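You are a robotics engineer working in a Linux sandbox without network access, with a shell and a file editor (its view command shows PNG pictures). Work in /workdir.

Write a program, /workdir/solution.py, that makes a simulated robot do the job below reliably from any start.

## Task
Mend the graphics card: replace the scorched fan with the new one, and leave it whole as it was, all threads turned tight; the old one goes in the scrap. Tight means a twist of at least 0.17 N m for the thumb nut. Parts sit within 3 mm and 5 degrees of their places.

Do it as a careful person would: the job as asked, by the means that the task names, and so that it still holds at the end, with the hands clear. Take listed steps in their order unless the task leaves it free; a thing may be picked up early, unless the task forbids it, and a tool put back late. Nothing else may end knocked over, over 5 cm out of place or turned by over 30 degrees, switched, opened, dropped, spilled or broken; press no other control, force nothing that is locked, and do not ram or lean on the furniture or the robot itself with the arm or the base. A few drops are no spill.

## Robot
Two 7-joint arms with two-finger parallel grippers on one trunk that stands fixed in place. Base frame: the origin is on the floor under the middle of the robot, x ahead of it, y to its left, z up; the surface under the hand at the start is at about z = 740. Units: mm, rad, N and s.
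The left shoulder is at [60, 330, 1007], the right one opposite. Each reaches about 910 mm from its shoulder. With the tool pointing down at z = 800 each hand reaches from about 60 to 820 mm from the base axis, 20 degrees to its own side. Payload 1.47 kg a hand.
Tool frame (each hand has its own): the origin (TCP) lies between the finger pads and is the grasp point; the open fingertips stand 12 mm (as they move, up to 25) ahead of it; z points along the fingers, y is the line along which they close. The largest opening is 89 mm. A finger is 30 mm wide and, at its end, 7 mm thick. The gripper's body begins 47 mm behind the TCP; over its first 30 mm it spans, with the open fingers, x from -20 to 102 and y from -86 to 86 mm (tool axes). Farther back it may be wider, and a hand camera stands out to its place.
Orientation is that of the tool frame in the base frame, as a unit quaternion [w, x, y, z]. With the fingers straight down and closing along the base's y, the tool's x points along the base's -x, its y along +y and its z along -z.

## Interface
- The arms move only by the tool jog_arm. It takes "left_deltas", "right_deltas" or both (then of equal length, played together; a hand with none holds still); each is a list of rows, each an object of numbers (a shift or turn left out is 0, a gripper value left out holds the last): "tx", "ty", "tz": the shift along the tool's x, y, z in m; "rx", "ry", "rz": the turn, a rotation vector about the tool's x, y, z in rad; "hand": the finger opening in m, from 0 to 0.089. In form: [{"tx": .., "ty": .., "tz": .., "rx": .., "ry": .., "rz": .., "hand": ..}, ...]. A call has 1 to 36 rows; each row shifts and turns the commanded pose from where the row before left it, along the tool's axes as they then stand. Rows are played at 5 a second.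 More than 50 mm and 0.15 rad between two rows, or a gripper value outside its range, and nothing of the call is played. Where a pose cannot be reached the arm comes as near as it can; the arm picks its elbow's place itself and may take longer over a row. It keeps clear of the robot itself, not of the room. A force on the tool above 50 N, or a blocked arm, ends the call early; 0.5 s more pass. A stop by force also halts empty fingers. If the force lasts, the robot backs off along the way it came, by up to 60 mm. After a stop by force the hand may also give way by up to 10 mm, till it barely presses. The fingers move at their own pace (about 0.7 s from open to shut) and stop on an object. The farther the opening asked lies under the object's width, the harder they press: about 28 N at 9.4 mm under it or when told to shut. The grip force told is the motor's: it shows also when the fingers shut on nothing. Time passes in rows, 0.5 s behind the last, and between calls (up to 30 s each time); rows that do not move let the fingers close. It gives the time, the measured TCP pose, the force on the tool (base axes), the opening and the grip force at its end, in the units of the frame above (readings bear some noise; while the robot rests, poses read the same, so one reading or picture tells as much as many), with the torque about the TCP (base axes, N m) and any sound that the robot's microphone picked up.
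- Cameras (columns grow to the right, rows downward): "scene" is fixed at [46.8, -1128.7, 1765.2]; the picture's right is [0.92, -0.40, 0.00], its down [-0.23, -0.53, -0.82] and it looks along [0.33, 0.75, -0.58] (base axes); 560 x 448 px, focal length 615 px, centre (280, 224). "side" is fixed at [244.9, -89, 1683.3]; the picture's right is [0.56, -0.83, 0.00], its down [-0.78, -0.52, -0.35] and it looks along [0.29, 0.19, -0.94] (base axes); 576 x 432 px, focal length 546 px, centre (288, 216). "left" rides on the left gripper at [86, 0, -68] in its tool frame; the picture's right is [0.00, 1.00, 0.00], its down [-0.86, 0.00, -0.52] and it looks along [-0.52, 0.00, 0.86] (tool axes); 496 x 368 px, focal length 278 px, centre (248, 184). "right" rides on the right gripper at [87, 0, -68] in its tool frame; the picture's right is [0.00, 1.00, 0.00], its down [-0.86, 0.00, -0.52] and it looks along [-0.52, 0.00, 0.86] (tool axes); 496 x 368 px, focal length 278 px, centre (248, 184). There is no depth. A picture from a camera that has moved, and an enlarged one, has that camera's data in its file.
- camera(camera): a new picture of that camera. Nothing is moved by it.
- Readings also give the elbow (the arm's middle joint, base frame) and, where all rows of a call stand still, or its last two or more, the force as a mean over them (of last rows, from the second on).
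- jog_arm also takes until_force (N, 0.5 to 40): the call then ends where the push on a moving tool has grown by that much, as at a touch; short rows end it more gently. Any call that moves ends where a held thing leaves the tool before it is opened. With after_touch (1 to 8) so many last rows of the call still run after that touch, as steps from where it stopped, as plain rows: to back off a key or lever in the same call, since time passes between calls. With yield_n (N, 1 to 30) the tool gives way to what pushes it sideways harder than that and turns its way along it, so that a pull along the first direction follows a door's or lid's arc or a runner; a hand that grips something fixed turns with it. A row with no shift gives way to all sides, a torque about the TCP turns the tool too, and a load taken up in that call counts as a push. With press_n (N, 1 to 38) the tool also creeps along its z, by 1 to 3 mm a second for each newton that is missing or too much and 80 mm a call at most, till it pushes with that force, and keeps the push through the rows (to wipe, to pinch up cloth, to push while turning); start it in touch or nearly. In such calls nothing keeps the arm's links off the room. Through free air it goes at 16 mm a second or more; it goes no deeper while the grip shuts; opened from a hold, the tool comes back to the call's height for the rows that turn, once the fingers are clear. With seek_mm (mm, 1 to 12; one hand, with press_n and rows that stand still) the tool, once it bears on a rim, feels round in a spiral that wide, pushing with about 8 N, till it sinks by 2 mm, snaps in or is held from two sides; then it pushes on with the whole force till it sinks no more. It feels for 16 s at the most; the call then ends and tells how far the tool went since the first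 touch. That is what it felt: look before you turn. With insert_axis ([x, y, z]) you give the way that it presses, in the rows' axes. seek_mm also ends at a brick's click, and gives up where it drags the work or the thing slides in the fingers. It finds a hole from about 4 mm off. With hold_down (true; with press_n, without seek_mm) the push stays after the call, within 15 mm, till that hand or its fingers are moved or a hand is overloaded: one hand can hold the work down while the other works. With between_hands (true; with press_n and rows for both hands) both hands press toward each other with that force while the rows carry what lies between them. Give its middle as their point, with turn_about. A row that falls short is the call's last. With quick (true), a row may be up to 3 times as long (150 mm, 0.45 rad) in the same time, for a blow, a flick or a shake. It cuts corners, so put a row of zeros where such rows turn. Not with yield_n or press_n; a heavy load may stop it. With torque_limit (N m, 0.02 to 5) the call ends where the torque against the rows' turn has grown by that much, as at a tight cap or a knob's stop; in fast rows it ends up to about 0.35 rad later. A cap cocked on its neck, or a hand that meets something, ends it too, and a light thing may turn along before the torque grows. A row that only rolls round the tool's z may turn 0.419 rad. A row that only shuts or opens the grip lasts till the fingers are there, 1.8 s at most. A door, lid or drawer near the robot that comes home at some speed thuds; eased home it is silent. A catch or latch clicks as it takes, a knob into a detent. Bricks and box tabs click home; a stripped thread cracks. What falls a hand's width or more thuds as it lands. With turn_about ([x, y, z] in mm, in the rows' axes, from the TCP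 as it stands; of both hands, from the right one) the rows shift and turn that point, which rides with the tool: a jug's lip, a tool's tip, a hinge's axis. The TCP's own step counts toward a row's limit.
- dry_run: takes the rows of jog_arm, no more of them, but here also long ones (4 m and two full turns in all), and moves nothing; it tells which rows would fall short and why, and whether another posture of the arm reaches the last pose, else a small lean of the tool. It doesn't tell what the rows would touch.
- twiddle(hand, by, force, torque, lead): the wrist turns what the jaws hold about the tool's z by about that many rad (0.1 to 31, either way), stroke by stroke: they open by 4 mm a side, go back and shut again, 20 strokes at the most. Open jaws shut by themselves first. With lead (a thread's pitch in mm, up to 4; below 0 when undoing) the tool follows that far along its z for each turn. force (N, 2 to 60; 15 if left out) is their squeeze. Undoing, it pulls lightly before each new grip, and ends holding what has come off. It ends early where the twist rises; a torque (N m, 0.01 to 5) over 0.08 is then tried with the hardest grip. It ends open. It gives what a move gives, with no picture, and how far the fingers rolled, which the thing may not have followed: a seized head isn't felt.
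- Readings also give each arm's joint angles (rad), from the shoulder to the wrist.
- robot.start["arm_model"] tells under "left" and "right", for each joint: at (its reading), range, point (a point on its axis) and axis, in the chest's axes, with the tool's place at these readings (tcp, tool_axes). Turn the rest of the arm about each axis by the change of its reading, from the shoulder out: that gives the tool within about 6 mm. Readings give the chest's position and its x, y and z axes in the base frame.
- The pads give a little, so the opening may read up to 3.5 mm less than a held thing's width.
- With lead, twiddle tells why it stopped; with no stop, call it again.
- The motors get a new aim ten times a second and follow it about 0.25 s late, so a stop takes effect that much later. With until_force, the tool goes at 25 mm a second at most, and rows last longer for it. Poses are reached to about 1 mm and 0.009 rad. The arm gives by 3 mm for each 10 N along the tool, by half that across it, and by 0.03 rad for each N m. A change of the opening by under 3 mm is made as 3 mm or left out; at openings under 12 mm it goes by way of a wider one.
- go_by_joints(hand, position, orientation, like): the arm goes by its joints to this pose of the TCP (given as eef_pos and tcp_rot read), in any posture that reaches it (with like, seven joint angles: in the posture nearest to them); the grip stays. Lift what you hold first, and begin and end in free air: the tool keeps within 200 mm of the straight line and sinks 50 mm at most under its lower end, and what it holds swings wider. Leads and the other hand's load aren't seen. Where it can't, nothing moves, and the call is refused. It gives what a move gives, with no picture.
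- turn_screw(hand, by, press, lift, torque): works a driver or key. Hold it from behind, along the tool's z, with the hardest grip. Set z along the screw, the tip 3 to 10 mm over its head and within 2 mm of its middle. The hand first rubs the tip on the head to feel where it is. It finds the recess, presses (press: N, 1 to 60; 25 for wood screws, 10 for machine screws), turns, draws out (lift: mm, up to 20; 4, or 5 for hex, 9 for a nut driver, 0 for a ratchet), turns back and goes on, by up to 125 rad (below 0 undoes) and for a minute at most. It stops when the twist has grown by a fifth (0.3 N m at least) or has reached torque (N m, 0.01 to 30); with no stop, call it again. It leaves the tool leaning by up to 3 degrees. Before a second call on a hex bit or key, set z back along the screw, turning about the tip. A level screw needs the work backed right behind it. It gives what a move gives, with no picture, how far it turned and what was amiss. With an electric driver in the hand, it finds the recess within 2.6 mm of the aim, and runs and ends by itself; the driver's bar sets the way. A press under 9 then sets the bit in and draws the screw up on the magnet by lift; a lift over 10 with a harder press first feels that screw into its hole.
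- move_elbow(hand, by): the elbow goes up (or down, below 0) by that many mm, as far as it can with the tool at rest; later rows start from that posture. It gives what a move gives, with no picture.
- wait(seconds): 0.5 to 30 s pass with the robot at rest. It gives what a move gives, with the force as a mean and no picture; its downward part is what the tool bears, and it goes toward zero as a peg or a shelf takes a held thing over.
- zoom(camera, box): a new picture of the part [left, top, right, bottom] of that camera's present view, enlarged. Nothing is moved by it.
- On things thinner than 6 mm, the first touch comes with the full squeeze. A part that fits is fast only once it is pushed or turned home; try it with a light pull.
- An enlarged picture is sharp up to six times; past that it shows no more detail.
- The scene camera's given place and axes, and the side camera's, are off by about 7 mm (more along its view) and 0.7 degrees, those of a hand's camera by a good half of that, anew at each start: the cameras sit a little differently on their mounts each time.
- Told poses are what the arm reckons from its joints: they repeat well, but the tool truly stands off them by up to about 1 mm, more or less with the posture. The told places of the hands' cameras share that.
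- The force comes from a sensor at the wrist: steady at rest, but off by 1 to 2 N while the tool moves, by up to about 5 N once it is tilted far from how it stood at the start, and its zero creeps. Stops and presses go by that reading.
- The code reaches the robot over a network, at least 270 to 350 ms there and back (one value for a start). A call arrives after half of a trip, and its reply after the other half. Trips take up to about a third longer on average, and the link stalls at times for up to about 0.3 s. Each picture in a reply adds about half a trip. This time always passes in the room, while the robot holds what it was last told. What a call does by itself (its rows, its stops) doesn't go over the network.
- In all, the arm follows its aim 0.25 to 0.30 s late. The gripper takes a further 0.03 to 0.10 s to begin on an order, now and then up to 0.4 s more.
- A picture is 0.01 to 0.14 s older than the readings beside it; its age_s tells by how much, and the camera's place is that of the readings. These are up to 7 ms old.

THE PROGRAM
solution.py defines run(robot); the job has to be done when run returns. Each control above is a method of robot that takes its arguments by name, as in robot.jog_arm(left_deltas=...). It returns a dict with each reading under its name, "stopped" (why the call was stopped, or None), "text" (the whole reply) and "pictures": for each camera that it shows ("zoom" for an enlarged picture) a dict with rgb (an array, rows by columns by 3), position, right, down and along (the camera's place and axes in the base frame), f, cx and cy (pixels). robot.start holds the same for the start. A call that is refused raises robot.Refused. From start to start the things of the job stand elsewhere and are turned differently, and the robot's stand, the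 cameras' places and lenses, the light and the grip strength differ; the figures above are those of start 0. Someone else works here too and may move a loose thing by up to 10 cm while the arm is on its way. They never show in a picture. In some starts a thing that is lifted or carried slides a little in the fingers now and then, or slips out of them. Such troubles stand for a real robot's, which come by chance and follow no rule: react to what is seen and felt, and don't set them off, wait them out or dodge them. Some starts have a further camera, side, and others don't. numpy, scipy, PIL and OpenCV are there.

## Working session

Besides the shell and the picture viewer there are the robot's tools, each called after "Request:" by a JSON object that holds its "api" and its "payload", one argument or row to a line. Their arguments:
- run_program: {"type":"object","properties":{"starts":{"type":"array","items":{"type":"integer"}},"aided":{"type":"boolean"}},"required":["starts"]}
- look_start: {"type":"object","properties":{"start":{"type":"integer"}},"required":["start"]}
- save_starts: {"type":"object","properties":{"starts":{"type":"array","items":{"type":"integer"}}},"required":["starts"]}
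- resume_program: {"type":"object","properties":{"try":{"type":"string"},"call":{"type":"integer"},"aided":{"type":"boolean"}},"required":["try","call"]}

Start 0 reads:
time_s: 0.0
left_eef_pos: [380.8, 262.7, 1072.1]
left_tcp_rot: [0.0, -0.001, 1.0, 0.0]
left_wrist_force: [0.0, 0.0, 0.0]
left_ft_torque: [0.0, 0.0, 0.0]
left_grip_width: 88.9
left_finger_force: 0.1
left_joint angles: [0.309, -0.515, -0.077, 2.218, -0.038, 1.436, -2.894]
left_elbow: [-33.0, 363.9, 1288.1]
right_eef_pos: [528.5, -33.1, 989.0]
right_tcp_rot: [0.0, 0.0, 1.0, 0.0]
right_wrist_force: [0.0, 0.0, 0.0]
right_ft_torque: [0.0, 0.0, 0.0]
right_grip_width: 88.9
right_finger_force: 0.1
right_joint angles: [0.185, 0.297, 0.442, 1.63, -0.133, 1.243, -2.489]
right_elbow: [184.9, -284.1, 1273.2]
chest position: [0.1, -0.1, 1006.9]
chest axes: [[1.0, 0.0004, 0.0], [-0.0004, 1.0, 0.0], [0.0, 0.0, 1.0]]
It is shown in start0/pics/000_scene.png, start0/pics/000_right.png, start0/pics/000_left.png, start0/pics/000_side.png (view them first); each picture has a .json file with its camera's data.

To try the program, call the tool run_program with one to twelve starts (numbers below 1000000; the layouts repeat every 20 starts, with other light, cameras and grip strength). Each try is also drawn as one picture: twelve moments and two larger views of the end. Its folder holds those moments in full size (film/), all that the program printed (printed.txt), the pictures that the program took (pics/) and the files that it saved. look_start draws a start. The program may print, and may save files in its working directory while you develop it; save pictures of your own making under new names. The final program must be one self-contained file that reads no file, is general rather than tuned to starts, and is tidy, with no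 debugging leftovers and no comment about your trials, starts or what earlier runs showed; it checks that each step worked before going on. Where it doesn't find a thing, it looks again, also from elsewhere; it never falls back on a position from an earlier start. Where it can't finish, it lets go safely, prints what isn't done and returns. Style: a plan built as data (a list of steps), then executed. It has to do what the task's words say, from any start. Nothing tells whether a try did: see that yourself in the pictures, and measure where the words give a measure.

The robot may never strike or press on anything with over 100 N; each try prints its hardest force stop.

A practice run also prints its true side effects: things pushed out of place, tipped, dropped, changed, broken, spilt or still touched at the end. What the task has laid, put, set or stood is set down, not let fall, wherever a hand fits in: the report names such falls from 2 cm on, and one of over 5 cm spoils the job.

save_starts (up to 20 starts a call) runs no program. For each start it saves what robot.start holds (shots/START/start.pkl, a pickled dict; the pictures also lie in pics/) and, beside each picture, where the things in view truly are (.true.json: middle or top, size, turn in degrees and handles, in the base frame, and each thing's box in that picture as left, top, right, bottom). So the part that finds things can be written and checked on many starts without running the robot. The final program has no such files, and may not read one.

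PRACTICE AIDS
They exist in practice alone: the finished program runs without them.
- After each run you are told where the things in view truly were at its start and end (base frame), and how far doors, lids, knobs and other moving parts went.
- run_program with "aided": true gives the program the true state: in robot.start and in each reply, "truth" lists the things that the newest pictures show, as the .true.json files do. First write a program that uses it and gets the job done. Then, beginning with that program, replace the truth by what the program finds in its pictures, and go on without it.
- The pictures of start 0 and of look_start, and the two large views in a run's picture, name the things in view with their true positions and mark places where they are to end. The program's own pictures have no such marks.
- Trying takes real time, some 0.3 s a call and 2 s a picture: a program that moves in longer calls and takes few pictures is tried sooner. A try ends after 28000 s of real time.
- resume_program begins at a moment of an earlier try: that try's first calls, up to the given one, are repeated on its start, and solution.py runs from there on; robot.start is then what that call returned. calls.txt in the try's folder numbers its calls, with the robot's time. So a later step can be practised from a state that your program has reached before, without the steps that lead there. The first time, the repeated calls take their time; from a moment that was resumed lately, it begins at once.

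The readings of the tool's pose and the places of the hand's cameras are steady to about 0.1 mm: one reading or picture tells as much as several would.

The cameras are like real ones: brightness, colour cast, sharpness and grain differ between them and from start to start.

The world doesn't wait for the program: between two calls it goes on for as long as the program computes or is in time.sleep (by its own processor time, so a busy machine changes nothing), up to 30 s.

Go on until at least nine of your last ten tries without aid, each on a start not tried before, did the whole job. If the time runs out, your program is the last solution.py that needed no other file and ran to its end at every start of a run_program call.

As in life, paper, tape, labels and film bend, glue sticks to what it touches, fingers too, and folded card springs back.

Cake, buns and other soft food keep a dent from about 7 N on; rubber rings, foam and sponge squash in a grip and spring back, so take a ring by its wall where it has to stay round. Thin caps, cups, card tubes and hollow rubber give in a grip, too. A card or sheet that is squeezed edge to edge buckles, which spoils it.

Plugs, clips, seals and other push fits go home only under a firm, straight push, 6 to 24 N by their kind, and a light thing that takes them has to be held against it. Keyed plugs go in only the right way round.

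```bash
cd /workdir; ls -laR . | head -50; cat start0/pics/*.json; nproc; free -g; python3 -V
```

```text
.:
total 16
drwxr-xr-x  4 agent agent 4096 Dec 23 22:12 .
drwxr-xr-x 22 root  root  4096 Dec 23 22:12 ..
drwxr-xr-x  2 agent agent 4096 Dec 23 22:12 pics
drwxr-xr-x  3 agent agent 4096 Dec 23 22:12 start0

./pics:
total 8
drwxr-xr-x 2 agent agent 4096 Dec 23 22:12 .
drwxr-xr-x 4 agent agent 4096 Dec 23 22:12 ..

./start0:
total 12
drwxr-xr-x 3 agent agent 4096 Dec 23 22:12 .
drwxr-xr-x 4 agent agent 4096 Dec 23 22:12 ..
drwxr-xr-x 2 agent agent 4096 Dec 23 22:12 pics

./start0/pics:
total 1304
drwxr-xr-x 2 agent agent   4096 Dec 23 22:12 .
drwxr-xr-x 3 agent agent   4096 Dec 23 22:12 ..
-rw-r--r-- 1 agent agent    189 Jan  1  1970 000_left.json
-rw-r--r-- 1 agent agent 210414 Jan  1  1970 000_left.png
-rw-r--r-- 1 agent agent    193 Jan  1  1970 000_right.json
-rw-r--r-- 1 agent agent 300316 Jan  1  1970 000_right.png
-rw-r--r-- 1 agent agent    194 Jan  1  1970 000_scene.json
-rw-r--r-- 1 agent agent 369740 Jan  1  1970 000_scene.png
-rw-r--r-- 1 agent agent    196 Jan  1  1970 000_side.json
-rw-r--r-- 1 agent agent 421052 Jan  1  1970 000_side.png
{"position": [294.1, 263.0, 1140.1], "right": [-0.001, 1.0, 0.0], "down": [0.8558, 0.0008, 0.5172], "along": [0.5172, 0.0005, -0.8558], "f": 277.5, "cx": 248.0, "cy": 184.0, "age_s": 0.028}{"position": [440.8, -33.3, 1057.4], "right": [-0.0005, 1.0, 0.0003], "down": [0.8558, 0.0002, 0.5174], "along": [0.5174, 0.0006, -0.8558], "f": 277.5, "cx": 248.0, "cy": 184.0, "age_s": 0.046}{"position": [46.8, -1128.7, 1765.2], "right": [0.9172, -0.3985, 0.0], "down": [-0.23, -0.5294, -0.8166], "along": [0.3254, 0.749, -0.5772], "f": 615.4, "cx": 280.0, "cy": 224.0, "age_s": 0.028}{"position": [244.9, -89.0, 1683.3], "right": [0.5568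, -0.8306, 0.0], "down": [-0.7781, -0.5216, -0.3501], "along": [0.2908, 0.1949, -0.9367], "f": 546.4, "cx": 288.0, "cy": 216.0, "age_s": 0.025}2
               total        used        free      shared  buff/cache   available
Mem:               3           0           3           0           0           3
Swap:              0           0           0
Python 3.13.15
```

View /workdir/start0/pics/000_scene.png

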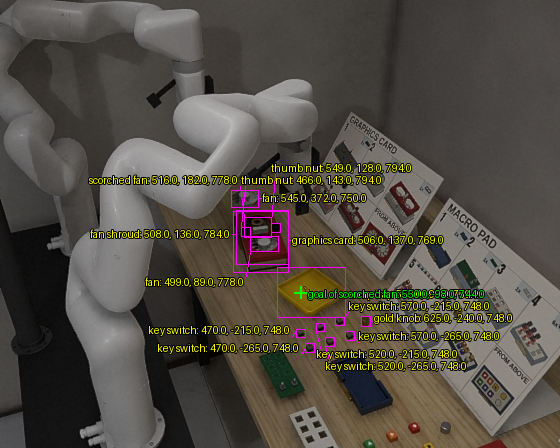

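View /workdir/start0/pics/000_right.png

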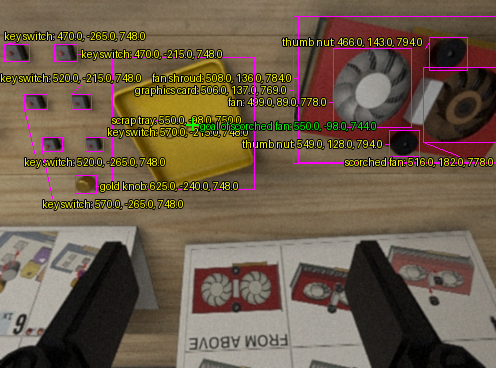

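View /workdir/start0/pics/000_left.png

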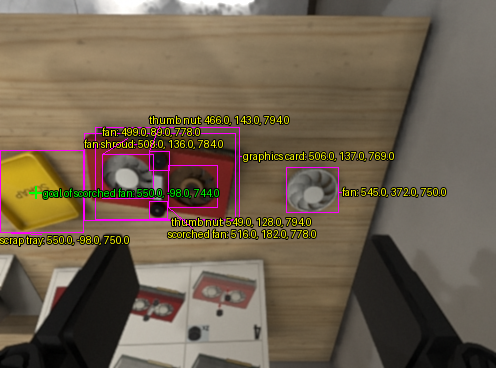

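View /workdir/start0/pics/000_side.png

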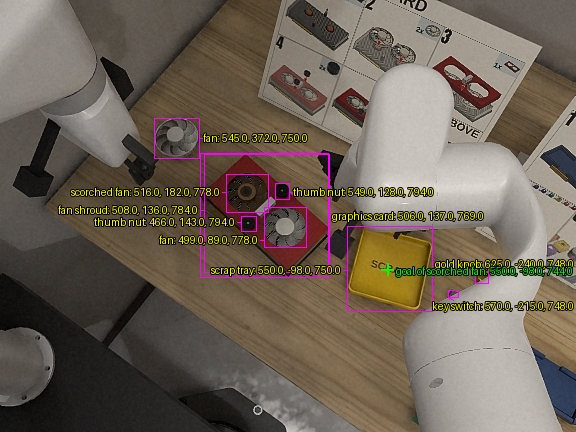

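Request:
{"api": "save_starts", "payload": {
  "starts": [0,1,2,3,4,5,6,7,8,9,10,11,12,13,14,15,16,17,18,19]
}}

```text
shots/0: start.pkl, pics/000_scene.true.json, pics/000_right.true.json, pics/000_left.true.json, pics/000_side.true.json
shots/1: start.pkl, pics/000_scene.true.json, pics/000_right.true.json, pics/000_left.true.json, pics/000_side.true.json
shots/2: start.pkl, pics/000_scene.true.json, pics/000_right.true.json, pics/000_left.true.json, pics/000_side.true.json
shots/3: start.pkl, pics/000_scene.true.json, pics/000_right.true.json, pics/000_left.true.json, pics/000_side.true.json
shots/4: start.pkl, pics/000_scene.true.json, pics/000_right.true.json, pics/000_left.true.json, pics/000_side.true.json
shots/5: start.pkl, pics/000_scene.true.json, pics/000_right.true.json, pics/000_left.true.json, pics/000_side.true.json
shots/6: start.pkl, pics/000_scene.true.json, pics/000_right.true.json, pics/000_left.true.json, pics/000_side.true.json
shots/7: start.pkl, pics/000_scene.true.json, pics/000_right.true.json, pics/000_left.true.json, pics/000_side.true.json
shots/8: start.pkl, pics/000_scene.true.json, pics/000_right.true.json, pics/000_left.true.json, pics/000_side.true.json
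shots/9: start.pkl, pics/000_scene.true.json, pics/000_right.true.json, pics/000_left.true.json, pics/000_side.true.json
shots/10: start.pkl, pics/000_scene.true.json, pics/000_right.true.json, pics/000_left.true.json, pics/000_side.true.json
shots/11: start.pkl, pics/000_scene.true.json, pics/000_right.true.json, pics/000_left.true.json, pics/000_side.true.json
shots/12: start.pkl, pics/000_scene.true.json, pics/000_right.true.json, pics/000_left.true.json, pics/000_side.true.json
shots/13: start.pkl, pics/000_scene.true.json, pics/000_right.true.json, pics/000_left.true.json, pics/000_side.true.json
shots/14: start.pkl, pics/000_scene.true.json, pics/000_right.true.json, pics/000_left.true.json, pics/000_side.true.json
shots/15: start.pkl, pics/000_scene.true.json, pics/000_right.true.json, pics/000_left.true.json, pics/000_side.true.json
shots/16: start.pkl, pics/000_scene.true.json, pics/000_right.true.json, pics/000_left.true.json, pics/000_side.true.json
shots/17: start.pkl, pics/000_scene.true.json, pics/000_right.true.json, pics/000_left.true.json, pics/000_side.true.json
shots/18: start.pkl, pics/000_scene.true.json, pics/000_right.true.json, pics/000_left.true.json, pics/000_side.true.json
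shots/19: start.pkl, pics/000_scene.true.json, pics/000_right.true.json, pics/000_left.true.json, pics/000_side.true.json
```

```bash
cd /workdir; ls shots/0/pics; cat shots/0/pics/000_side.true.json; echo; python3 -c "
import pickle
s=pickle.load(open('shots/0/start.pkl','rb'))
for k,v in s.items():
    if k=='pictures':
        for c,p in v.items(): print(c,{a:(b if a!='rgb' else b.shape) for a,b in p.items()})
    else: print(k,repr(v))
"
```

```text
000_left.json
000_left.png
000_left.true.json
000_right.json
000_right.png
000_right.true.json
000_scene.json
000_scene.png
000_scene.true.json
000_side.json
000_side.png
000_side.true.json
{"time_s": 0.0, "things": [{"name": "graphics card", "centre": [506.0, 137.0, 769.0], "size": [212.0, 116.0, 59.0], "yaw": -100.0, "tilt": 0, "foot_top_z": [740.0, 799.0], "box": [200, 153, 328, 277]}, {"name": "fan shroud", "centre": [508.0, 136.0, 784.0], "size": [206.0, 104.0, 36.0], "yaw": -100.0, "tilt": 0, "foot_top_z": [766.0, 802.0], "box": [204, 154, 329, 272]}, {"name": "fan", "centre": [545.0, 372.0, 750.0], "size": [84.0, 84.0, 21.0], "yaw": 153.0, "tilt": 0, "foot_top_z": [740.0, 761.0], "box": [154, 118, 199, 158]}, {"name": "fan", "centre": [499.0, 89.0, 778.0], "size": [84.0, 84.0, 21.0], "yaw": -100.0, "tilt": 0, "foot_top_z": [768.0, 789.0], "box": [264, 207, 306, 247]}, {"name": "thumb nut", "centre": [466.0, 143.0, 794.0], "size": [24.0, 24.0, 16.0], "yaw": -100.0, "tilt": 0, "foot_top_z": [786.0, 802.0], "box": [241, 216, 256, 231]}, {"name": "thumb nut", "centre": [549.0, 128.0, 794.0], "size": [24.0, 24.0, 16.0], "yaw": -100.0, "tilt": 0, "foot_top_z": [786.0, 802.0], "box": [275, 183, 289, 199]}, {"name": "scorched fan", "centre": [516.0, 182.0, 778.0], "size": [84.0, 84.0, 21.0], "yaw": -100.0, "tilt": 0, "foot_top_z":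 [768.0, 789.0], "box": [226, 174, 268, 212]}, {"name": "scrap", "top": [550.0, -98.0, 744.0], "size": [114.0, 114.0], "yaw": 108.0}, {"name": "scrap tray", "centre": [550.0, -98.0, 750.0], "size": [125.0, 125.0, 20.0], "yaw": -72.0, "tilt": 0, "foot_top_z": [740.0, 760.0], "box": [347, 226, 432, 311]}, {"name": "key switch", "centre": [520.0, -215.0, 748.0], "size": [16.0, 16.0, 16.0], "yaw": -90.0, "tilt": 0, "foot_top_z": [740.0, 755.0]}, {"name": "key switch", "centre": [570.0, -215.0, 748.0], "size": [16.0, 16.0, 16.0], "yaw": -90.0, "tilt": 0, "foot_top_z": [740.0, 755.0], "box": [448, 290, 458, 297]}, {"name": "key switch", "centre": [470.0, -215.0, 748.0], "size": [16.0, 16.0, 16.0], "yaw": -90.0, "tilt": 0, "foot_top_z": [740.0, 755.0]}, {"name": "gold knob", "centre": [625.0, -240.0, 748.0], "size": [19.0, 19.0, 16.0], "yaw": -90.0, "tilt": 0, "foot_top_z": [740.0, 756.0], "box": [475, 271, 488, 283]}, {"name": "key switch", "centre": [520.0, -265.0, 748.0], "size": [16.0, 16.0, 16.0], "yaw": -90.0, "tilt": 0, "foot_top_z": [740.0, 755.0]}, {"name": "key switch", "centre": [570.0, -265.0, 748.0], "size": [16.0, 16.0, 16.0], "yaw": -90.0, "tilt": 0, "foot_top_z": [740.0, 755.0]}, {"name": "key switch", "centre": [470.0, -265.0, 748.0], "size": [16.0, 16.0, 16.0], "yaw": -90.0, "tilt": 0, "foot_top_z": [740.0, 755.0]}]}
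stopped None
text 'time_s: 0.0\nleft_eef_pos: [380.8, 262.7, 1072.1]\nleft_tcp_rot: [0.0, -0.001, 1.0, 0.0]\nleft_wrist_force: [0.0, 0.0, 0.0]\nleft_ft_torque: [0.0, 0.0, 0.0]\nleft_grip_width: 88.9\nleft_finger_force: 0.1\nleft_joint angles: [0.309, -0.515, -0.077, 2.218, -0.038, 1.436, -2.894]\nleft_elbow: [-33.0, 363.9, 1288.1]\nright_eef_pos: [528.5, -33.1, 989.0]\nright_tcp_rot: [0.0, 0.0, 1.0, 0.0]\nright_wrist_force: [0.0, 0.0, 0.0]\nright_ft_torque: [0.0, 0.0, 0.0]\nright_grip_width: 88.9\nright_finger_force: 0.1\nright_joint angles: [0.185, 0.297, 0.442, 1.63, -0.133, 1.243, -2.489]\nright_elbow: [184.9, -284.1, 1273.2]\nchest position: [0.1, -0.1, 1006.9]\nchest axes: [[1.0, 0.0004, 0.0], [-0.0004, 1.0, 0.0], [0.0, 0.0, 1.0]]'
time_s 0.0
left_eef_pos [380.8, 262.7, 1072.1]
left_tcp_rot [0.0, -0.001, 1.0, 0.0]
left_wrist_force [0.0, 0.0, 0.0]
left_ft_torque [0.0, 0.0, 0.0]
left_grip_width 88.9
left_finger_force 0.1
left_joint angles [0.309, -0.515, -0.077, 2.218, -0.038, 1.436, -2.894]
left_elbow [-33.0, 363.9, 1288.1]
right_eef_pos [528.5, -33.1, 989.0]
right_tcp_rot [0.0, 0.0, 1.0, 0.0]
right_wrist_force [0.0, 0.0, 0.0]
right_ft_torque [0.0, 0.0, 0.0]
right_grip_width 88.9
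right_finger_force 0.1
right_joint angles [0.185, 0.297, 0.442, 1.63, -0.133, 1.243, -2.489]
right_elbow [184.9, -284.1, 1273.2]
chest position [0.1, -0.1, 1006.9]
chest axes [[1.0, 0.0004, 0.0], [-0.0004, 1.0, 0.0], [0.0, 0.0, 1.0]]
scene {'position': array([   46.8, -1128.7,  1765.2]), 'right': array([ 0.9172, -0.3985,  0.    ]), 'down': array([-0.23  , -0.5294, -0.8166]), 'along': array([ 0.3254,  0.749 , -0.5772]), 'f': 615.4, 'cx': 280.0, 'cy': 224.0, 'age_s': 0.028, 'rgb': (448, 560, 3)}
right {'position': array([ 440.8,  -33.3, 1057.4]), 'right': array([-5.e-04,  1.e+00,  3.e-04]), 'down': array([8.558e-01, 2.000e-04, 5.174e-01]), 'along': array([ 5.174e-01,  6.000e-04, -8.558e-01]), 'f': 277.5, 'cx': 248.0, 'cy': 184.0, 'age_s': 0.046, 'rgb': (368, 496, 3)}
left {'position': array([ 294.1,  263. , 1140.1]), 'right': array([-0.001,  1.   ,  0.   ]), 'down': array([8.558e-01, 8.000e-04, 5.172e-01]), 'along': array([ 5.172e-01,  5.000e-04, -8.558e-01]), 'f': 277.5, 'cx': 248.0, 'cy': 184.0, 'age_s': 0.028, 'rgb': (368, 496, 3)}
side {'position': array([ 244.9,  -89. , 1683.3]), 'right': array([ 0.5568, -0.8306,  0.    ]), 'down': array([-0.7781, -0.5216, -0.3501]), 'along': array([ 0.2908,  0.1949, -0.9367]), 'f': 546.4, 'cx': 288.0, 'cy': 216.0, 'age_s': 0.025, 'rgb': (432, 576, 3)}
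arm_model {'left': {'at': [0.30805, -0.51452, -0.07662, 2.21814, -0.03787, 1.43693, -2.89463], 'range': [[-3.05433, 3.05433], [-2.02458, 2.05949], [-3.05433, 3.05433], [-0.05236, 3.15905], [-3.05433, 3.05433], [-1.65806, 3.10669], [-3.05433, 3.05433]], 'point': [[60.0, 330.0, 0.0], [60.0, 330.0, 0.0], [-77.4, 373.7, 255.1], [-32.8, 363.7, 280.8], [307.2, 281.3, 311.8], [307.2, 281.3, 311.8], [380.9, 262.7, 214.8]], 'axis': [[0.0, 0.0, -1.0], [0.3032, 0.9529, 0.0], [0.4689, -0.1492, -0.8705], [0.2389, 0.9703, -0.0377], [-0.9611, 0.2418, 0.1336], [0.2439, 0.9698, -0.0002], [0.0002, 0.0001, 1.0]], 'slides': [False, False, False, False, False, False, False], 'tcp': [380.8, 262.7, 65.0], 'tool_axes': [[-1.0, -0.0006, 0.0002], [-0.0006, 1.0, -0.0001], [-0.0002, -0.0001, -1.0]]}, 'right': {'at': [0.18553, 0.29758, 0.44227, 1.63066, -0.13265, 1.2432, -2.48849], 'range': [[-3.05433, 3.05433], [-2.02458, 2.05949], [-3.05433, 3.05433], [-0.05236, 3.15905], [-3.05433, 3.05433], [-1.65806, 3.10669], [-3.05433, 3.05433]], 'point': [[60.0, -330.0, 0.0], [60.0, -330.0, 0.0], [144.4, -314.2, 280.1], [184.9, -283.7, 266.2], [468.2, -79.6, 228.8], [468.2, -79.6, 228.8], [528.5, -33.4, 131.8]], 'axis': [[0.0, 0.0, 1.0], [-0.1844, 0.9828, 0.0], [0.2882, 0.0541, 0.9561], [-0.5689, 0.8128, 0.1255], [0.7517, 0.5758, -0.3217], [-0.608, 0.7939, 0.0004], [-0.0002, 0.0003, -1.0]], 'slides': [False, False, False, False, False, False, False], 'tcp': [528.5, -33.3, -18.0], 'tool_axes': [[-1.0, -0.0005, 0.0002], [-0.0004, 1.0, 0.0003], [-0.0002, 0.0003, -1.0]]}}
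```

```bash
cd /workdir; cat > tab.py <<'E'
import json,glob,pickle,sys
for s in range(20):
    th={}
    seen=[]
    for f in glob.glob(f'shots/{s}/pics/*.true.json'):
        for t in json.load(open(f))['things']:
            key=(t['name'],tuple(t.get('centre',t.get('top'))))
            th[key]=t
    st=pickle.load(open(f'shots/{s}/start.pkl','rb'))
    print('==',s,list(st['pictures']),st['left_eef_pos'],st['right_eef_pos'],st['chest position'],st['left_tcp_rot'],st['right_tcp_rot'])
    others=[]
    for k,t in sorted(th.items()):
        if t['name'] in('graphics card','fan shroud','fan','scorched fan','thumb nut','scrap tray'):
            print('  ',t['name'],t['centre'],t['size'],t['yaw'],t['foot_top_z'])
        else: others.append(t['name'])
    print('   others',set(others))
E
python3 tab.py
```

```text
== 0 ['scene', 'right', 'left', 'side'] [380.8, 262.7, 1072.1] [528.5, -33.1, 989.0] [0.1, -0.1, 1006.9] [0.0, -0.001, 1.0, 0.0] [0.0, 0.0, 1.0, 0.0]
   fan [499.0, 89.0, 778.0] [84.0, 84.0, 21.0] -100.0 [768.0, 789.0]
   fan [545.0, 372.0, 750.0] [84.0, 84.0, 21.0] 153.0 [740.0, 761.0]
   fan shroud [508.0, 136.0, 784.0] [206.0, 104.0, 36.0] -100.0 [766.0, 802.0]
   graphics card [506.0, 137.0, 769.0] [212.0, 116.0, 59.0] -100.0 [740.0, 799.0]
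   scorched fan [516.0, 182.0, 778.0] [84.0, 84.0, 21.0] -100.0 [768.0, 789.0]
   scrap tray [550.0, -98.0, 750.0] [125.0, 125.0, 20.0] -72.0 [740.0, 760.0]
   thumb nut [466.0, 143.0, 794.0] [24.0, 24.0, 16.0] -100.0 [786.0, 802.0]
   thumb nut [549.0, 128.0, 794.0] [24.0, 24.0, 16.0] -100.0 [786.0, 802.0]
   others {'key switch', 'scrap', 'gold knob'}
== 1 ['scene', 'right', 'left', 'side'] [411.4, 340.6, 1086.3] [527.5, -15.3, 1006.3] [0.1, -0.1, 1007.2] [0.0, -0.001, 1.0, 0.0] [0.0, 0.0, 1.0, 0.0]
   fan [554.0, 159.0, 778.0] [84.0, 84.0, 21.0] -91.0 [768.0, 789.0]
   fan [566.0, 420.0, 750.0] [84.0, 84.0, 21.0] -20.0 [740.0, 761.0]
   fan shroud [556.0, 206.0, 784.0] [206.0, 104.0, 36.0] -91.0 [766.0, 802.0]
   graphics card [554.0, 207.0, 769.0] [212.0, 116.0, 59.0] -91.0 [740.0, 799.0]
   scorched fan [557.0, 253.0, 778.0] [84.0, 84.0, 21.0] -91.0 [768.0, 789.0]
   scrap tray [544.0, -12.0, 750.0] [125.0, 125.0, 20.0] -103.0 [740.0, 760.0]
   thumb nut [514.0, 207.0, 794.0] [24.0, 24.0, 16.0] -91.0 [786.0, 802.0]
   thumb nut [598.0, 205.0, 794.0] [24.0, 24.0, 16.0] -91.0 [786.0, 802.0]
   others {'key switch', 'keypad circuit board', 'scrap'}
== 2 ['scene', 'right', 'left', 'side'] [501.7, 364.6, 1026.9] [456.5, -77.8, 989.5] [-0.1, 0.0, 1007.1] [0.0, 0.0, 1.0, 0.0] [0.001, 0.0, 1.0, 0.001]
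   fan [602.0, 348.0, 750.0] [84.0, 84.0, 21.0] 166.0 [740.0, 761.0]
   fan [638.0, 69.0, 778.0] [84.0, 84.0, 21.0] -87.0 [768.0, 789.0]
   fan shroud [635.0, 116.0, 784.0] [206.0, 104.0, 36.0] -87.0 [766.0, 802.0]
   graphics card [633.0, 116.0, 769.0] [212.0, 116.0, 59.0] -87.0 [740.0, 799.0]
   scorched fan [633.0, 163.0, 778.0] [84.0, 84.0, 21.0] -87.0 [768.0, 789.0]
   scrap tray [485.0, -19.0, 750.0] [125.0, 125.0, 20.0] -94.0 [740.0, 760.0]
   thumb nut [593.0, 114.0, 794.0] [24.0, 24.0, 16.0] -87.0 [786.0, 802.0]
   thumb nut [677.0, 118.0, 794.0] [24.0, 24.0, 16.0] -87.0 [786.0, 802.0]
   others {'key switch', 'keypad circuit board', 'scrap'}
== 3 ['scene', 'right', 'left', 'side'] [388.9, 250.8, 1050.7] [459.3, -62.0, 987.7] [-0.0, 0.1, 1007.0] [0.0, -0.001, 1.0, 0.0] [0.0, 0.0, 1.0, 0.0]
   fan [599.0, 337.0, 750.0] [84.0, 84.0, 21.0] -174.0 [740.0, 761.0]
   fan [688.0, 82.0, 778.0] [84.0, 84.0, 21.0] -100.0 [768.0, 789.0]
   fan shroud [696.0, 129.0, 784.0] [206.0, 104.0, 36.0] -100.0 [766.0, 802.0]
   graphics card [694.0, 130.0, 769.0] [212.0, 116.0, 59.0] -100.0 [740.0, 799.0]
   scorched fan [704.0, 175.0, 778.0] [84.0, 84.0, 21.0] -100.0 [768.0, 789.0]
   scrap tray [593.0, -96.0, 750.0] [125.0, 125.0, 20.0] -120.0 [740.0, 760.0]
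   thumb nut [655.0, 136.0, 794.0] [24.0, 24.0, 16.0] -100.0 [786.0, 802.0]
   thumb nut [738.0, 122.0, 794.0] [24.0, 24.0, 16.0] -100.0 [786.0, 802.0]
   others {'key switch', 'keypad circuit board', 'scrap'}
== 4 ['scene', 'right', 'left', 'side'] [458.9, 322.7, 1073.9] [385.7, -69.5, 1069.0] [-0.1, -0.0, 1007.0] [0.0, 0.0, 1.0, 0.0] [0.0, 0.001, 1.0, 0.0]
   fan [537.0, 96.0, 778.0] [84.0, 84.0, 21.0] -60.0 [768.0, 789.0]
   fan [555.0, 378.0, 750.0] [84.0, 84.0, 21.0] 144.0 [740.0, 761.0]
   fan shroud [513.0, 137.0, 784.0] [206.0, 104.0, 36.0] -60.0 [766.0, 802.0]
   graphics card [511.0, 136.0, 769.0] [212.0, 116.0, 59.0] -60.0 [740.0, 799.0]
   scorched fan [490.0, 178.0, 778.0] [84.0, 84.0, 21.0] -60.0 [768.0, 789.0]
   scrap tray [599.0, -95.0, 750.0] [125.0, 125.0, 20.0] -80.0 [740.0, 760.0]
   thumb nut [477.0, 116.0, 794.0] [24.0, 24.0, 16.0] -60.0 [786.0, 802.0]
   thumb nut [550.0, 158.0, 794.0] [24.0, 24.0, 16.0] -60.0 [786.0, 802.0]
   others {'key switch', 'keypad circuit board', 'scrap'}
== 5 ['scene', 'right', 'left', 'side'] [370.0, 277.8, 1091.4] [452.5, -97.8, 1025.2] [-0.3, 0.2, 1007.0] [0.0, 0.0, 1.0, 0.0] [0.0, 0.0, 1.0, 0.0]
   fan [561.0, 129.0, 778.0] [84.0, 84.0, 21.0] -111.0 [768.0, 789.0]
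   fan [783.0, 117.0, 750.0] [84.0, 84.0, 21.0] 103.0 [740.0, 761.0]
   fan shroud [578.0, 173.0, 784.0] [206.0, 104.0, 36.0] -111.0 [766.0, 802.0]
   graphics card [577.0, 175.0, 769.0] [212.0, 116.0, 59.0] -111.0 [740.0, 799.0]
   scorched fan [595.0, 217.0, 778.0] [84.0, 84.0, 21.0] -111.0 [768.0, 789.0]
   scrap tray [606.0, -54.0, 750.0] [125.0, 125.0, 20.0] -111.0 [740.0, 760.0]
   thumb nut [539.0, 188.0, 794.0] [24.0, 24.0, 16.0] -111.0 [786.0, 802.0]
   thumb nut [617.0, 158.0, 794.0] [24.0, 24.0, 16.0] -111.0 [786.0, 802.0]
   others {'key switch', 'keypad circuit board', 'scrap'}
== 6 ['scene', 'right', 'left', 'side'] [466.6, 367.8, 998.7] [517.7, -72.2, 1046.6] [0.0, -0.1, 1006.9] [0.0, 0.0, 1.0, 0.001] [0.0, 0.0, 1.0, 0.0]
   fan [416.0, 146.0, 778.0] [84.0, 84.0, 21.0] -95.0 [768.0, 789.0]
   fan [570.0, 193.0, 750.0] [84.0, 84.0, 21.0] 118.0 [740.0, 761.0]
   fan shroud [420.0, 193.0, 784.0] [206.0, 104.0, 36.0] -95.0 [766.0, 802.0]
   graphics card [418.0, 194.0, 769.0] [212.0, 116.0, 59.0] -95.0 [740.0, 799.0]
   scorched fan [425.0, 240.0, 778.0] [84.0, 84.0, 21.0] -95.0 [768.0, 789.0]
   scrap tray [490.0, -62.0, 750.0] [125.0, 125.0, 20.0] -72.0 [740.0, 760.0]
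   thumb nut [378.0, 197.0, 794.0] [24.0, 24.0, 16.0] -95.0 [786.0, 802.0]
   thumb nut [462.0, 189.0, 794.0] [24.0, 24.0, 16.0] -95.0 [786.0, 802.0]
   others {'key switch', 'scrap', 'gold knob'}
== 7 ['scene', 'right', 'left', 'side'] [444.7, 294.8, 1019.3] [522.8, -96.8, 1027.4] [0.2, 0.0, 1007.0] [0.001, 0.0, 1.0, 0.0] [0.0, 0.0, 1.0, 0.0]
   fan [641.0, 136.0, 778.0] [84.0, 84.0, 21.0] -55.0 [768.0, 789.0]
   fan [720.0, 385.0, 750.0] [84.0, 84.0, 21.0] 15.0 [740.0, 761.0]
   fan shroud [614.0, 175.0, 784.0] [206.0, 104.0, 36.0] -55.0 [766.0, 802.0]
   graphics card [612.0, 174.0, 769.0] [212.0, 116.0, 59.0] -55.0 [740.0, 799.0]
   scorched fan [586.0, 213.0, 778.0] [84.0, 84.0, 21.0] -55.0 [768.0, 789.0]
   scrap tray [563.0, -50.0, 750.0] [125.0, 125.0, 20.0] -58.0 [740.0, 760.0]
   thumb nut [579.0, 150.0, 794.0] [24.0, 24.0, 16.0] -55.0 [786.0, 802.0]
   thumb nut [648.0, 199.0, 794.0] [24.0, 24.0, 16.0] -55.0 [786.0, 802.0]
   others {'key switch', 'keypad circuit board', 'scrap', 'board rest'}
== 8 ['scene', 'right', 'left', 'side'] [388.2, 252.0, 1066.2] [436.3, -153.5, 1014.9] [-0.0, 0.3, 1007.0] [0.0, -0.001, 1.0, 0.0] [0.0, -0.001, 1.0, 0.0]
   fan [556.0, 94.0, 750.0] [84.0, 84.0, 21.0] 21.0 [740.0, 761.0]
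   fan [708.0, 81.0, 778.0] [84.0, 84.0, 21.0] -90.0 [768.0, 789.0]
   fan shroud [708.0, 128.0, 784.0] [206.0, 104.0, 36.0] -90.0 [766.0, 802.0]
   graphics card [706.0, 129.0, 769.0] [212.0, 116.0, 59.0] -90.0 [740.0, 799.0]
   scorched fan [707.0, 175.0, 778.0] [84.0, 84.0, 21.0] -90.0 [768.0, 789.0]
   scrap tray [597.0, -124.0, 750.0] [125.0, 125.0, 20.0] -94.0 [740.0, 760.0]
   thumb nut [666.0, 127.0, 794.0] [24.0, 24.0, 16.0] -90.0 [786.0, 802.0]
   thumb nut [750.0, 128.0, 794.0] [24.0, 24.0, 16.0] -90.0 [786.0, 802.0]
   others {'key switch', 'keypad circuit board', 'scrap'}
== 9 ['scene', 'right', 'left', 'side'] [425.7, 339.6, 1079.7] [477.2, -111.6, 1006.0] [-0.1, -0.0, 1006.9] [0.0, 0.0, 1.0, 0.0] [0.0, 0.0, 1.0, 0.0]
   fan [487.0, 69.0, 778.0] [84.0, 84.0, 21.0] -85.0 [768.0, 789.0]
   fan [628.0, 147.0, 750.0] [84.0, 84.0, 21.0] 78.0 [740.0, 761.0]
   fan shroud [483.0, 116.0, 784.0] [206.0, 104.0, 36.0] -85.0 [766.0, 802.0]
   graphics card [481.0, 117.0, 769.0] [212.0, 116.0, 59.0] -85.0 [740.0, 799.0]
   scorched fan [478.0, 163.0, 778.0] [84.0, 84.0, 21.0] -85.0 [768.0, 789.0]
   scrap tray [589.0, -103.0, 750.0] [125.0, 125.0, 20.0] -68.0 [740.0, 760.0]
   thumb nut [441.0, 112.0, 794.0] [24.0, 24.0, 16.0] -85.0 [786.0, 802.0]
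   thumb nut [525.0, 120.0, 794.0] [24.0, 24.0, 16.0] -85.0 [786.0, 802.0]
   others {'key switch', 'keypad circuit board', 'scrap'}
== 10 ['scene', 'right', 'left', 'side'] [418.5, 271.2, 1072.3] [389.3, -43.9, 1073.2] [-0.0, 0.0, 1007.0] [0.0, 0.0, 1.0, 0.0] [-0.001, 0.001, 1.0, 0.0]
   fan [517.0, 219.0, 750.0] [84.0, 84.0, 21.0] 129.0 [740.0, 761.0]
   fan [706.0, 166.0, 778.0] [84.0, 84.0, 21.0] -95.0 [768.0, 789.0]
   fan shroud [710.0, 213.0, 784.0] [206.0, 104.0, 36.0] -95.0 [766.0, 802.0]
   graphics card [708.0, 214.0, 769.0] [212.0, 116.0, 59.0] -95.0 [740.0, 799.0]
   scorched fan [714.0, 260.0, 778.0] [84.0, 84.0, 21.0] -95.0 [768.0, 789.0]
   scrap tray [541.0, -54.0, 750.0] [125.0, 125.0, 20.0] -79.0 [740.0, 760.0]
   thumb nut [668.0, 217.0, 794.0] [24.0, 24.0, 16.0] -95.0 [786.0, 802.0]
   thumb nut [751.0, 210.0, 794.0] [24.0, 24.0, 16.0] -95.0 [786.0, 802.0]
   others {'key switch', 'keypad circuit board', 'scrap'}
== 11 ['scene', 'right', 'left', 'side'] [495.0, 359.1, 1032.0] [390.2, -37.4, 1050.5] [0.0, 0.0, 1007.1] [-0.001, 0.001, 1.0, 0.0] [0.0, 0.0, 1.0, 0.0]
   fan [489.0, 103.0, 778.0] [84.0, 84.0, 21.0] -88.0 [768.0, 789.0]
   fan [497.0, 357.0, 750.0] [84.0, 84.0, 21.0] -125.0 [740.0, 761.0]
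   fan shroud [488.0, 150.0, 784.0] [206.0, 104.0, 36.0] -88.0 [766.0, 802.0]
   graphics card [486.0, 151.0, 769.0] [212.0, 116.0, 59.0] -88.0 [740.0, 799.0]
   scorched fan [486.0, 197.0, 778.0] [84.0, 84.0, 21.0] -88.0 [768.0, 789.0]
   scrap tray [440.0, -59.0, 750.0] [125.0, 125.0, 20.0] -79.0 [740.0, 760.0]
   thumb nut [446.0, 148.0, 794.0] [24.0, 24.0, 16.0] -88.0 [786.0, 802.0]
   thumb nut [530.0, 151.0, 794.0] [24.0, 24.0, 16.0] -88.0 [786.0, 802.0]
   others {'key switch', 'keypad circuit board', 'scrap'}
== 12 ['scene', 'right', 'left', 'side'] [467.7, 376.2, 1016.4] [461.5, -28.4, 1080.8] [-0.2, -0.1, 1007.0] [0.0, 0.001, 1.0, 0.0] [0.001, 0.0, 1.0, 0.0]
   fan [407.0, 196.0, 750.0] [84.0, 84.0, 21.0] 61.0 [740.0, 761.0]
   fan [570.0, 96.0, 778.0] [84.0, 84.0, 21.0] -91.0 [768.0, 789.0]
   fan shroud [571.0, 143.0, 784.0] [206.0, 104.0, 36.0] -91.0 [766.0, 802.0]
   graphics card [569.0, 144.0, 769.0] [212.0, 116.0, 59.0] -91.0 [740.0, 799.0]
   scorched fan [572.0, 190.0, 778.0] [84.0, 84.0, 21.0] -91.0 [768.0, 789.0]
   scrap tray [395.0, 9.0, 750.0] [125.0, 125.0, 20.0] -8.0 [740.0, 760.0]
   thumb nut [529.0, 144.0, 794.0] [24.0, 24.0, 16.0] -91.0 [786.0, 802.0]
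   thumb nut [613.0, 143.0, 794.0] [24.0, 24.0, 16.0] -91.0 [786.0, 802.0]
   others {'key switch', 'leaflet', 'scrap', 'gold knob'}
== 13 ['scene', 'right', 'left', 'side'] [378.9, 266.6, 1065.5] [442.3, -135.8, 990.6] [-0.1, 0.1, 1007.1] [0.001, 0.0, 1.0, 0.002] [0.0, 0.0, 1.0, 0.0]
   fan [531.0, 79.0, 778.0] [84.0, 84.0, 21.0] -109.0 [768.0, 789.0]
   fan [705.0, 91.0, 750.0] [84.0, 84.0, 21.0] 173.0 [740.0, 761.0]
   fan shroud [547.0, 123.0, 784.0] [206.0, 104.0, 36.0] -109.0 [766.0, 802.0]
   graphics card [545.0, 125.0, 769.0] [212.0, 116.0, 59.0] -109.0 [740.0, 799.0]
   scorched fan [563.0, 167.0, 778.0] [84.0, 84.0, 21.0] -109.0 [768.0, 789.0]
   scrap tray [521.0, -88.0, 750.0] [125.0, 125.0, 20.0] -94.0 [740.0, 760.0]
   thumb nut [507.0, 137.0, 794.0] [24.0, 24.0, 16.0] -109.0 [786.0, 802.0]
   thumb nut [586.0, 109.0, 794.0] [24.0, 24.0, 16.0] -109.0 [786.0, 802.0]
   others {'key switch', 'keypad circuit board', 'scrap'}
== 14 ['scene', 'right', 'left', 'side'] [403.7, 225.5, 1042.0] [450.3, -106.1, 1025.6] [-0.0, 0.1, 1007.0] [0.0, 0.001, 1.0, 0.001] [0.0, 0.0, 1.0, 0.0]
   fan [646.0, 49.0, 778.0] [84.0, 84.0, 21.0] -87.0 [768.0, 789.0]
   fan [651.0, 325.0, 750.0] [84.0, 84.0, 21.0] 64.0 [740.0, 761.0]
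   fan shroud [644.0, 96.0, 784.0] [206.0, 104.0, 36.0] -87.0 [766.0, 802.0]
   graphics card [642.0, 97.0, 769.0] [212.0, 116.0, 59.0] -87.0 [740.0, 799.0]
   scorched fan [641.0, 143.0, 778.0] [84.0, 84.0, 21.0] -87.0 [768.0, 789.0]
   scrap tray [562.0, -125.0, 750.0] [125.0, 125.0, 20.0] -90.0 [740.0, 760.0]
   thumb nut [602.0, 94.0, 794.0] [24.0, 24.0, 16.0] -87.0 [786.0, 802.0]
   thumb nut [686.0, 98.0, 794.0] [24.0, 24.0, 16.0] -87.0 [786.0, 802.0]
   others {'key switch', 'keypad circuit board', 'scrap'}
== 15 ['scene', 'right', 'left', 'side'] [484.7, 438.1, 1055.9] [504.2, -16.8, 1066.0] [0.2, 0.2, 1007.0] [0.001, 0.0, 1.0, 0.0] [0.001, 0.0, 1.0, 0.001]
   fan [564.0, 157.0, 778.0] [84.0, 84.0, 21.0] -89.0 [768.0, 789.0]
   fan [625.0, 404.0, 750.0] [84.0, 84.0, 21.0] -174.0 [740.0, 761.0]
   fan shroud [564.0, 204.0, 784.0] [206.0, 104.0, 36.0] -89.0 [766.0, 802.0]
   graphics card [562.0, 205.0, 769.0] [212.0, 116.0, 59.0] -89.0 [740.0, 799.0]
   scorched fan [563.0, 251.0, 778.0] [84.0, 84.0, 21.0] -89.0 [768.0, 789.0]
   scrap tray [717.0, 41.0, 750.0] [125.0, 125.0, 20.0] -87.0 [740.0, 760.0]
   thumb nut [522.0, 204.0, 794.0] [24.0, 24.0, 16.0] -89.0 [786.0, 802.0]
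   thumb nut [606.0, 205.0, 794.0] [24.0, 24.0, 16.0] -89.0 [786.0, 802.0]
   others {'key switch', 'keypad circuit board', 'scrap'}
== 16 ['scene', 'right', 'left', 'side'] [444.3, 461.8, 994.2] [462.5, -8.6, 994.0] [-0.1, -0.0, 1006.9] [0.0, 0.0, 1.0, 0.0] [-0.002, 0.002, 1.0, 0.001]
   fan [433.0, 150.0, 778.0] [84.0, 84.0, 21.0] -92.0 [768.0, 789.0]
   fan [593.0, 220.0, 750.0] [84.0, 84.0, 21.0] -111.0 [740.0, 761.0]
   fan shroud [435.0, 197.0, 784.0] [206.0, 104.0, 36.0] -92.0 [766.0, 802.0]
   graphics card [433.0, 198.0, 769.0] [212.0, 116.0, 59.0] -92.0 [740.0, 799.0]
   scorched fan [437.0, 244.0, 778.0] [84.0, 84.0, 21.0] -92.0 [768.0, 789.0]
   scrap tray [622.0, 59.0, 750.0] [125.0, 125.0, 20.0] -38.0 [740.0, 760.0]
   thumb nut [393.0, 199.0, 794.0] [24.0, 24.0, 16.0] -92.0 [786.0, 802.0]
   thumb nut [477.0, 196.0, 794.0] [24.0, 24.0, 16.0] -92.0 [786.0, 802.0]
   others {'key switch', 'keypad circuit board', 'scrap'}
== 17 ['scene', 'right', 'left', 'side'] [419.0, 331.0, 1021.3] [461.9, -28.4, 1020.4] [-0.1, -0.1, 1007.0] [0.0, 0.0, 1.0, 0.0] [-0.001, 0.001, 1.0, 0.002]
   fan [493.0, 417.0, 750.0] [84.0, 84.0, 21.0] -125.0 [740.0, 761.0]
   fan [547.0, 133.0, 778.0] [84.0, 84.0, 21.0] -80.0 [768.0, 789.0]
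   fan shroud [538.0, 179.0, 784.0] [206.0, 104.0, 36.0] -80.0 [766.0, 802.0]
   graphics card [536.0, 179.0, 769.0] [212.0, 116.0, 59.0] -80.0 [740.0, 799.0]
   scorched fan [530.0, 225.0, 778.0] [84.0, 84.0, 21.0] -80.0 [768.0, 789.0]
   scrap tray [498.0, -48.0, 750.0] [125.0, 125.0, 20.0] -80.0 [740.0, 760.0]
   thumb nut [497.0, 171.0, 794.0] [24.0, 24.0, 16.0] -80.0 [786.0, 802.0]
   thumb nut [579.0, 186.0, 794.0] [24.0, 24.0, 16.0] -80.0 [786.0, 802.0]
   others {'key switch', 'keypad circuit board', 'scrap'}
== 18 ['scene', 'right', 'left', 'side'] [461.7, 267.9, 1017.2] [456.7, -73.8, 1039.4] [-0.1, -0.0, 1007.1] [0.0, -0.001, 1.0, 0.0] [0.0, -0.001, 1.0, -0.001]
   fan [566.0, 70.0, 778.0] [84.0, 84.0, 21.0] -103.0 [768.0, 789.0]
   fan [687.0, 374.0, 750.0] [84.0, 84.0, 21.0] 114.0 [740.0, 761.0]
   fan shroud [576.0, 116.0, 784.0] [206.0, 104.0, 36.0] -103.0 [766.0, 802.0]
   graphics card [574.0, 117.0, 769.0] [212.0, 116.0, 59.0] -103.0 [740.0, 799.0]
   scorched fan [587.0, 162.0, 778.0] [84.0, 84.0, 21.0] -103.0 [768.0, 789.0]
   scrap tray [689.0, -123.0, 750.0] [125.0, 125.0, 20.0] -90.0 [740.0, 760.0]
   thumb nut [535.0, 125.0, 794.0] [24.0, 24.0, 16.0] -103.0 [786.0, 802.0]
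   thumb nut [617.0, 107.0, 794.0] [24.0, 24.0, 16.0] -103.0 [786.0, 802.0]
   others {'key switch', 'keypad circuit board', 'scrap', 'board rest'}
== 19 ['scene', 'right', 'left', 'side'] [434.5, 309.4, 1038.3] [459.4, -56.7, 1010.9] [0.2, -0.1, 1007.0] [0.0, 0.0, 1.0, 0.0] [0.0, 0.0, 1.0, 0.0]
   fan [561.0, 148.0, 778.0] [84.0, 84.0, 21.0] -131.0 [768.0, 789.0]
   fan [713.0, 385.0, 750.0] [84.0, 84.0, 21.0] -84.0 [740.0, 761.0]
   fan shroud [592.0, 183.0, 784.0] [206.0, 104.0, 36.0] -131.0 [766.0, 802.0]
   graphics card [591.0, 185.0, 769.0] [212.0, 116.0, 59.0] -131.0 [740.0, 799.0]
   scorched fan [623.0, 218.0, 778.0] [84.0, 84.0, 21.0] -131.0 [768.0, 789.0]
   scrap tray [660.0, -46.0, 750.0] [125.0, 125.0, 20.0] -110.0 [740.0, 760.0]
   thumb nut [561.0, 211.0, 794.0] [24.0, 24.0, 16.0] -131.0 [786.0, 802.0]
   thumb nut [624.0, 155.0, 794.0] [24.0, 24.0, 16.0] -131.0 [786.0, 802.0]
   others {'key switch', 'keypad circuit board', 'scrap'}
```

```bash
cd /workdir; cat > mont.py <<'E'
import pickle,sys,numpy as np,cv2
def mont(ims,cols,w=None):
    H=max(i.shape[0] for i in ims);W=max(i.shape[1] for i in ims)
    rows=(len(ims)+cols-1)//cols
    o=np.zeros((H*rows,W*cols,3),np.uint8)
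    for k,i in enumerate(ims):
        o[k//cols*H:k//cols*H+i.shape[0],k%cols*W:k%cols*W+i.shape[1]]=i
    return o
if __name__=='__main__':
  for cam in('scene','left','right'):
    for half in(0,1):
        ims=[]
        for s in range(half*10,half*10+10):
            st=pickle.load(open(f'shots/{s}/start.pkl','rb'))
            im=st['pictures'][cam]['rgb'][:,:,::-1].copy()
            cv2.putText(im,str(s),(5,25),0,0.8,(0,255,0),2)
            ims.append(im)
        cv2.imwrite(f'pics/m_{cam}{half}.png',mont(ims,4))
E
python3 mont.py
```

```text
(no output)
```

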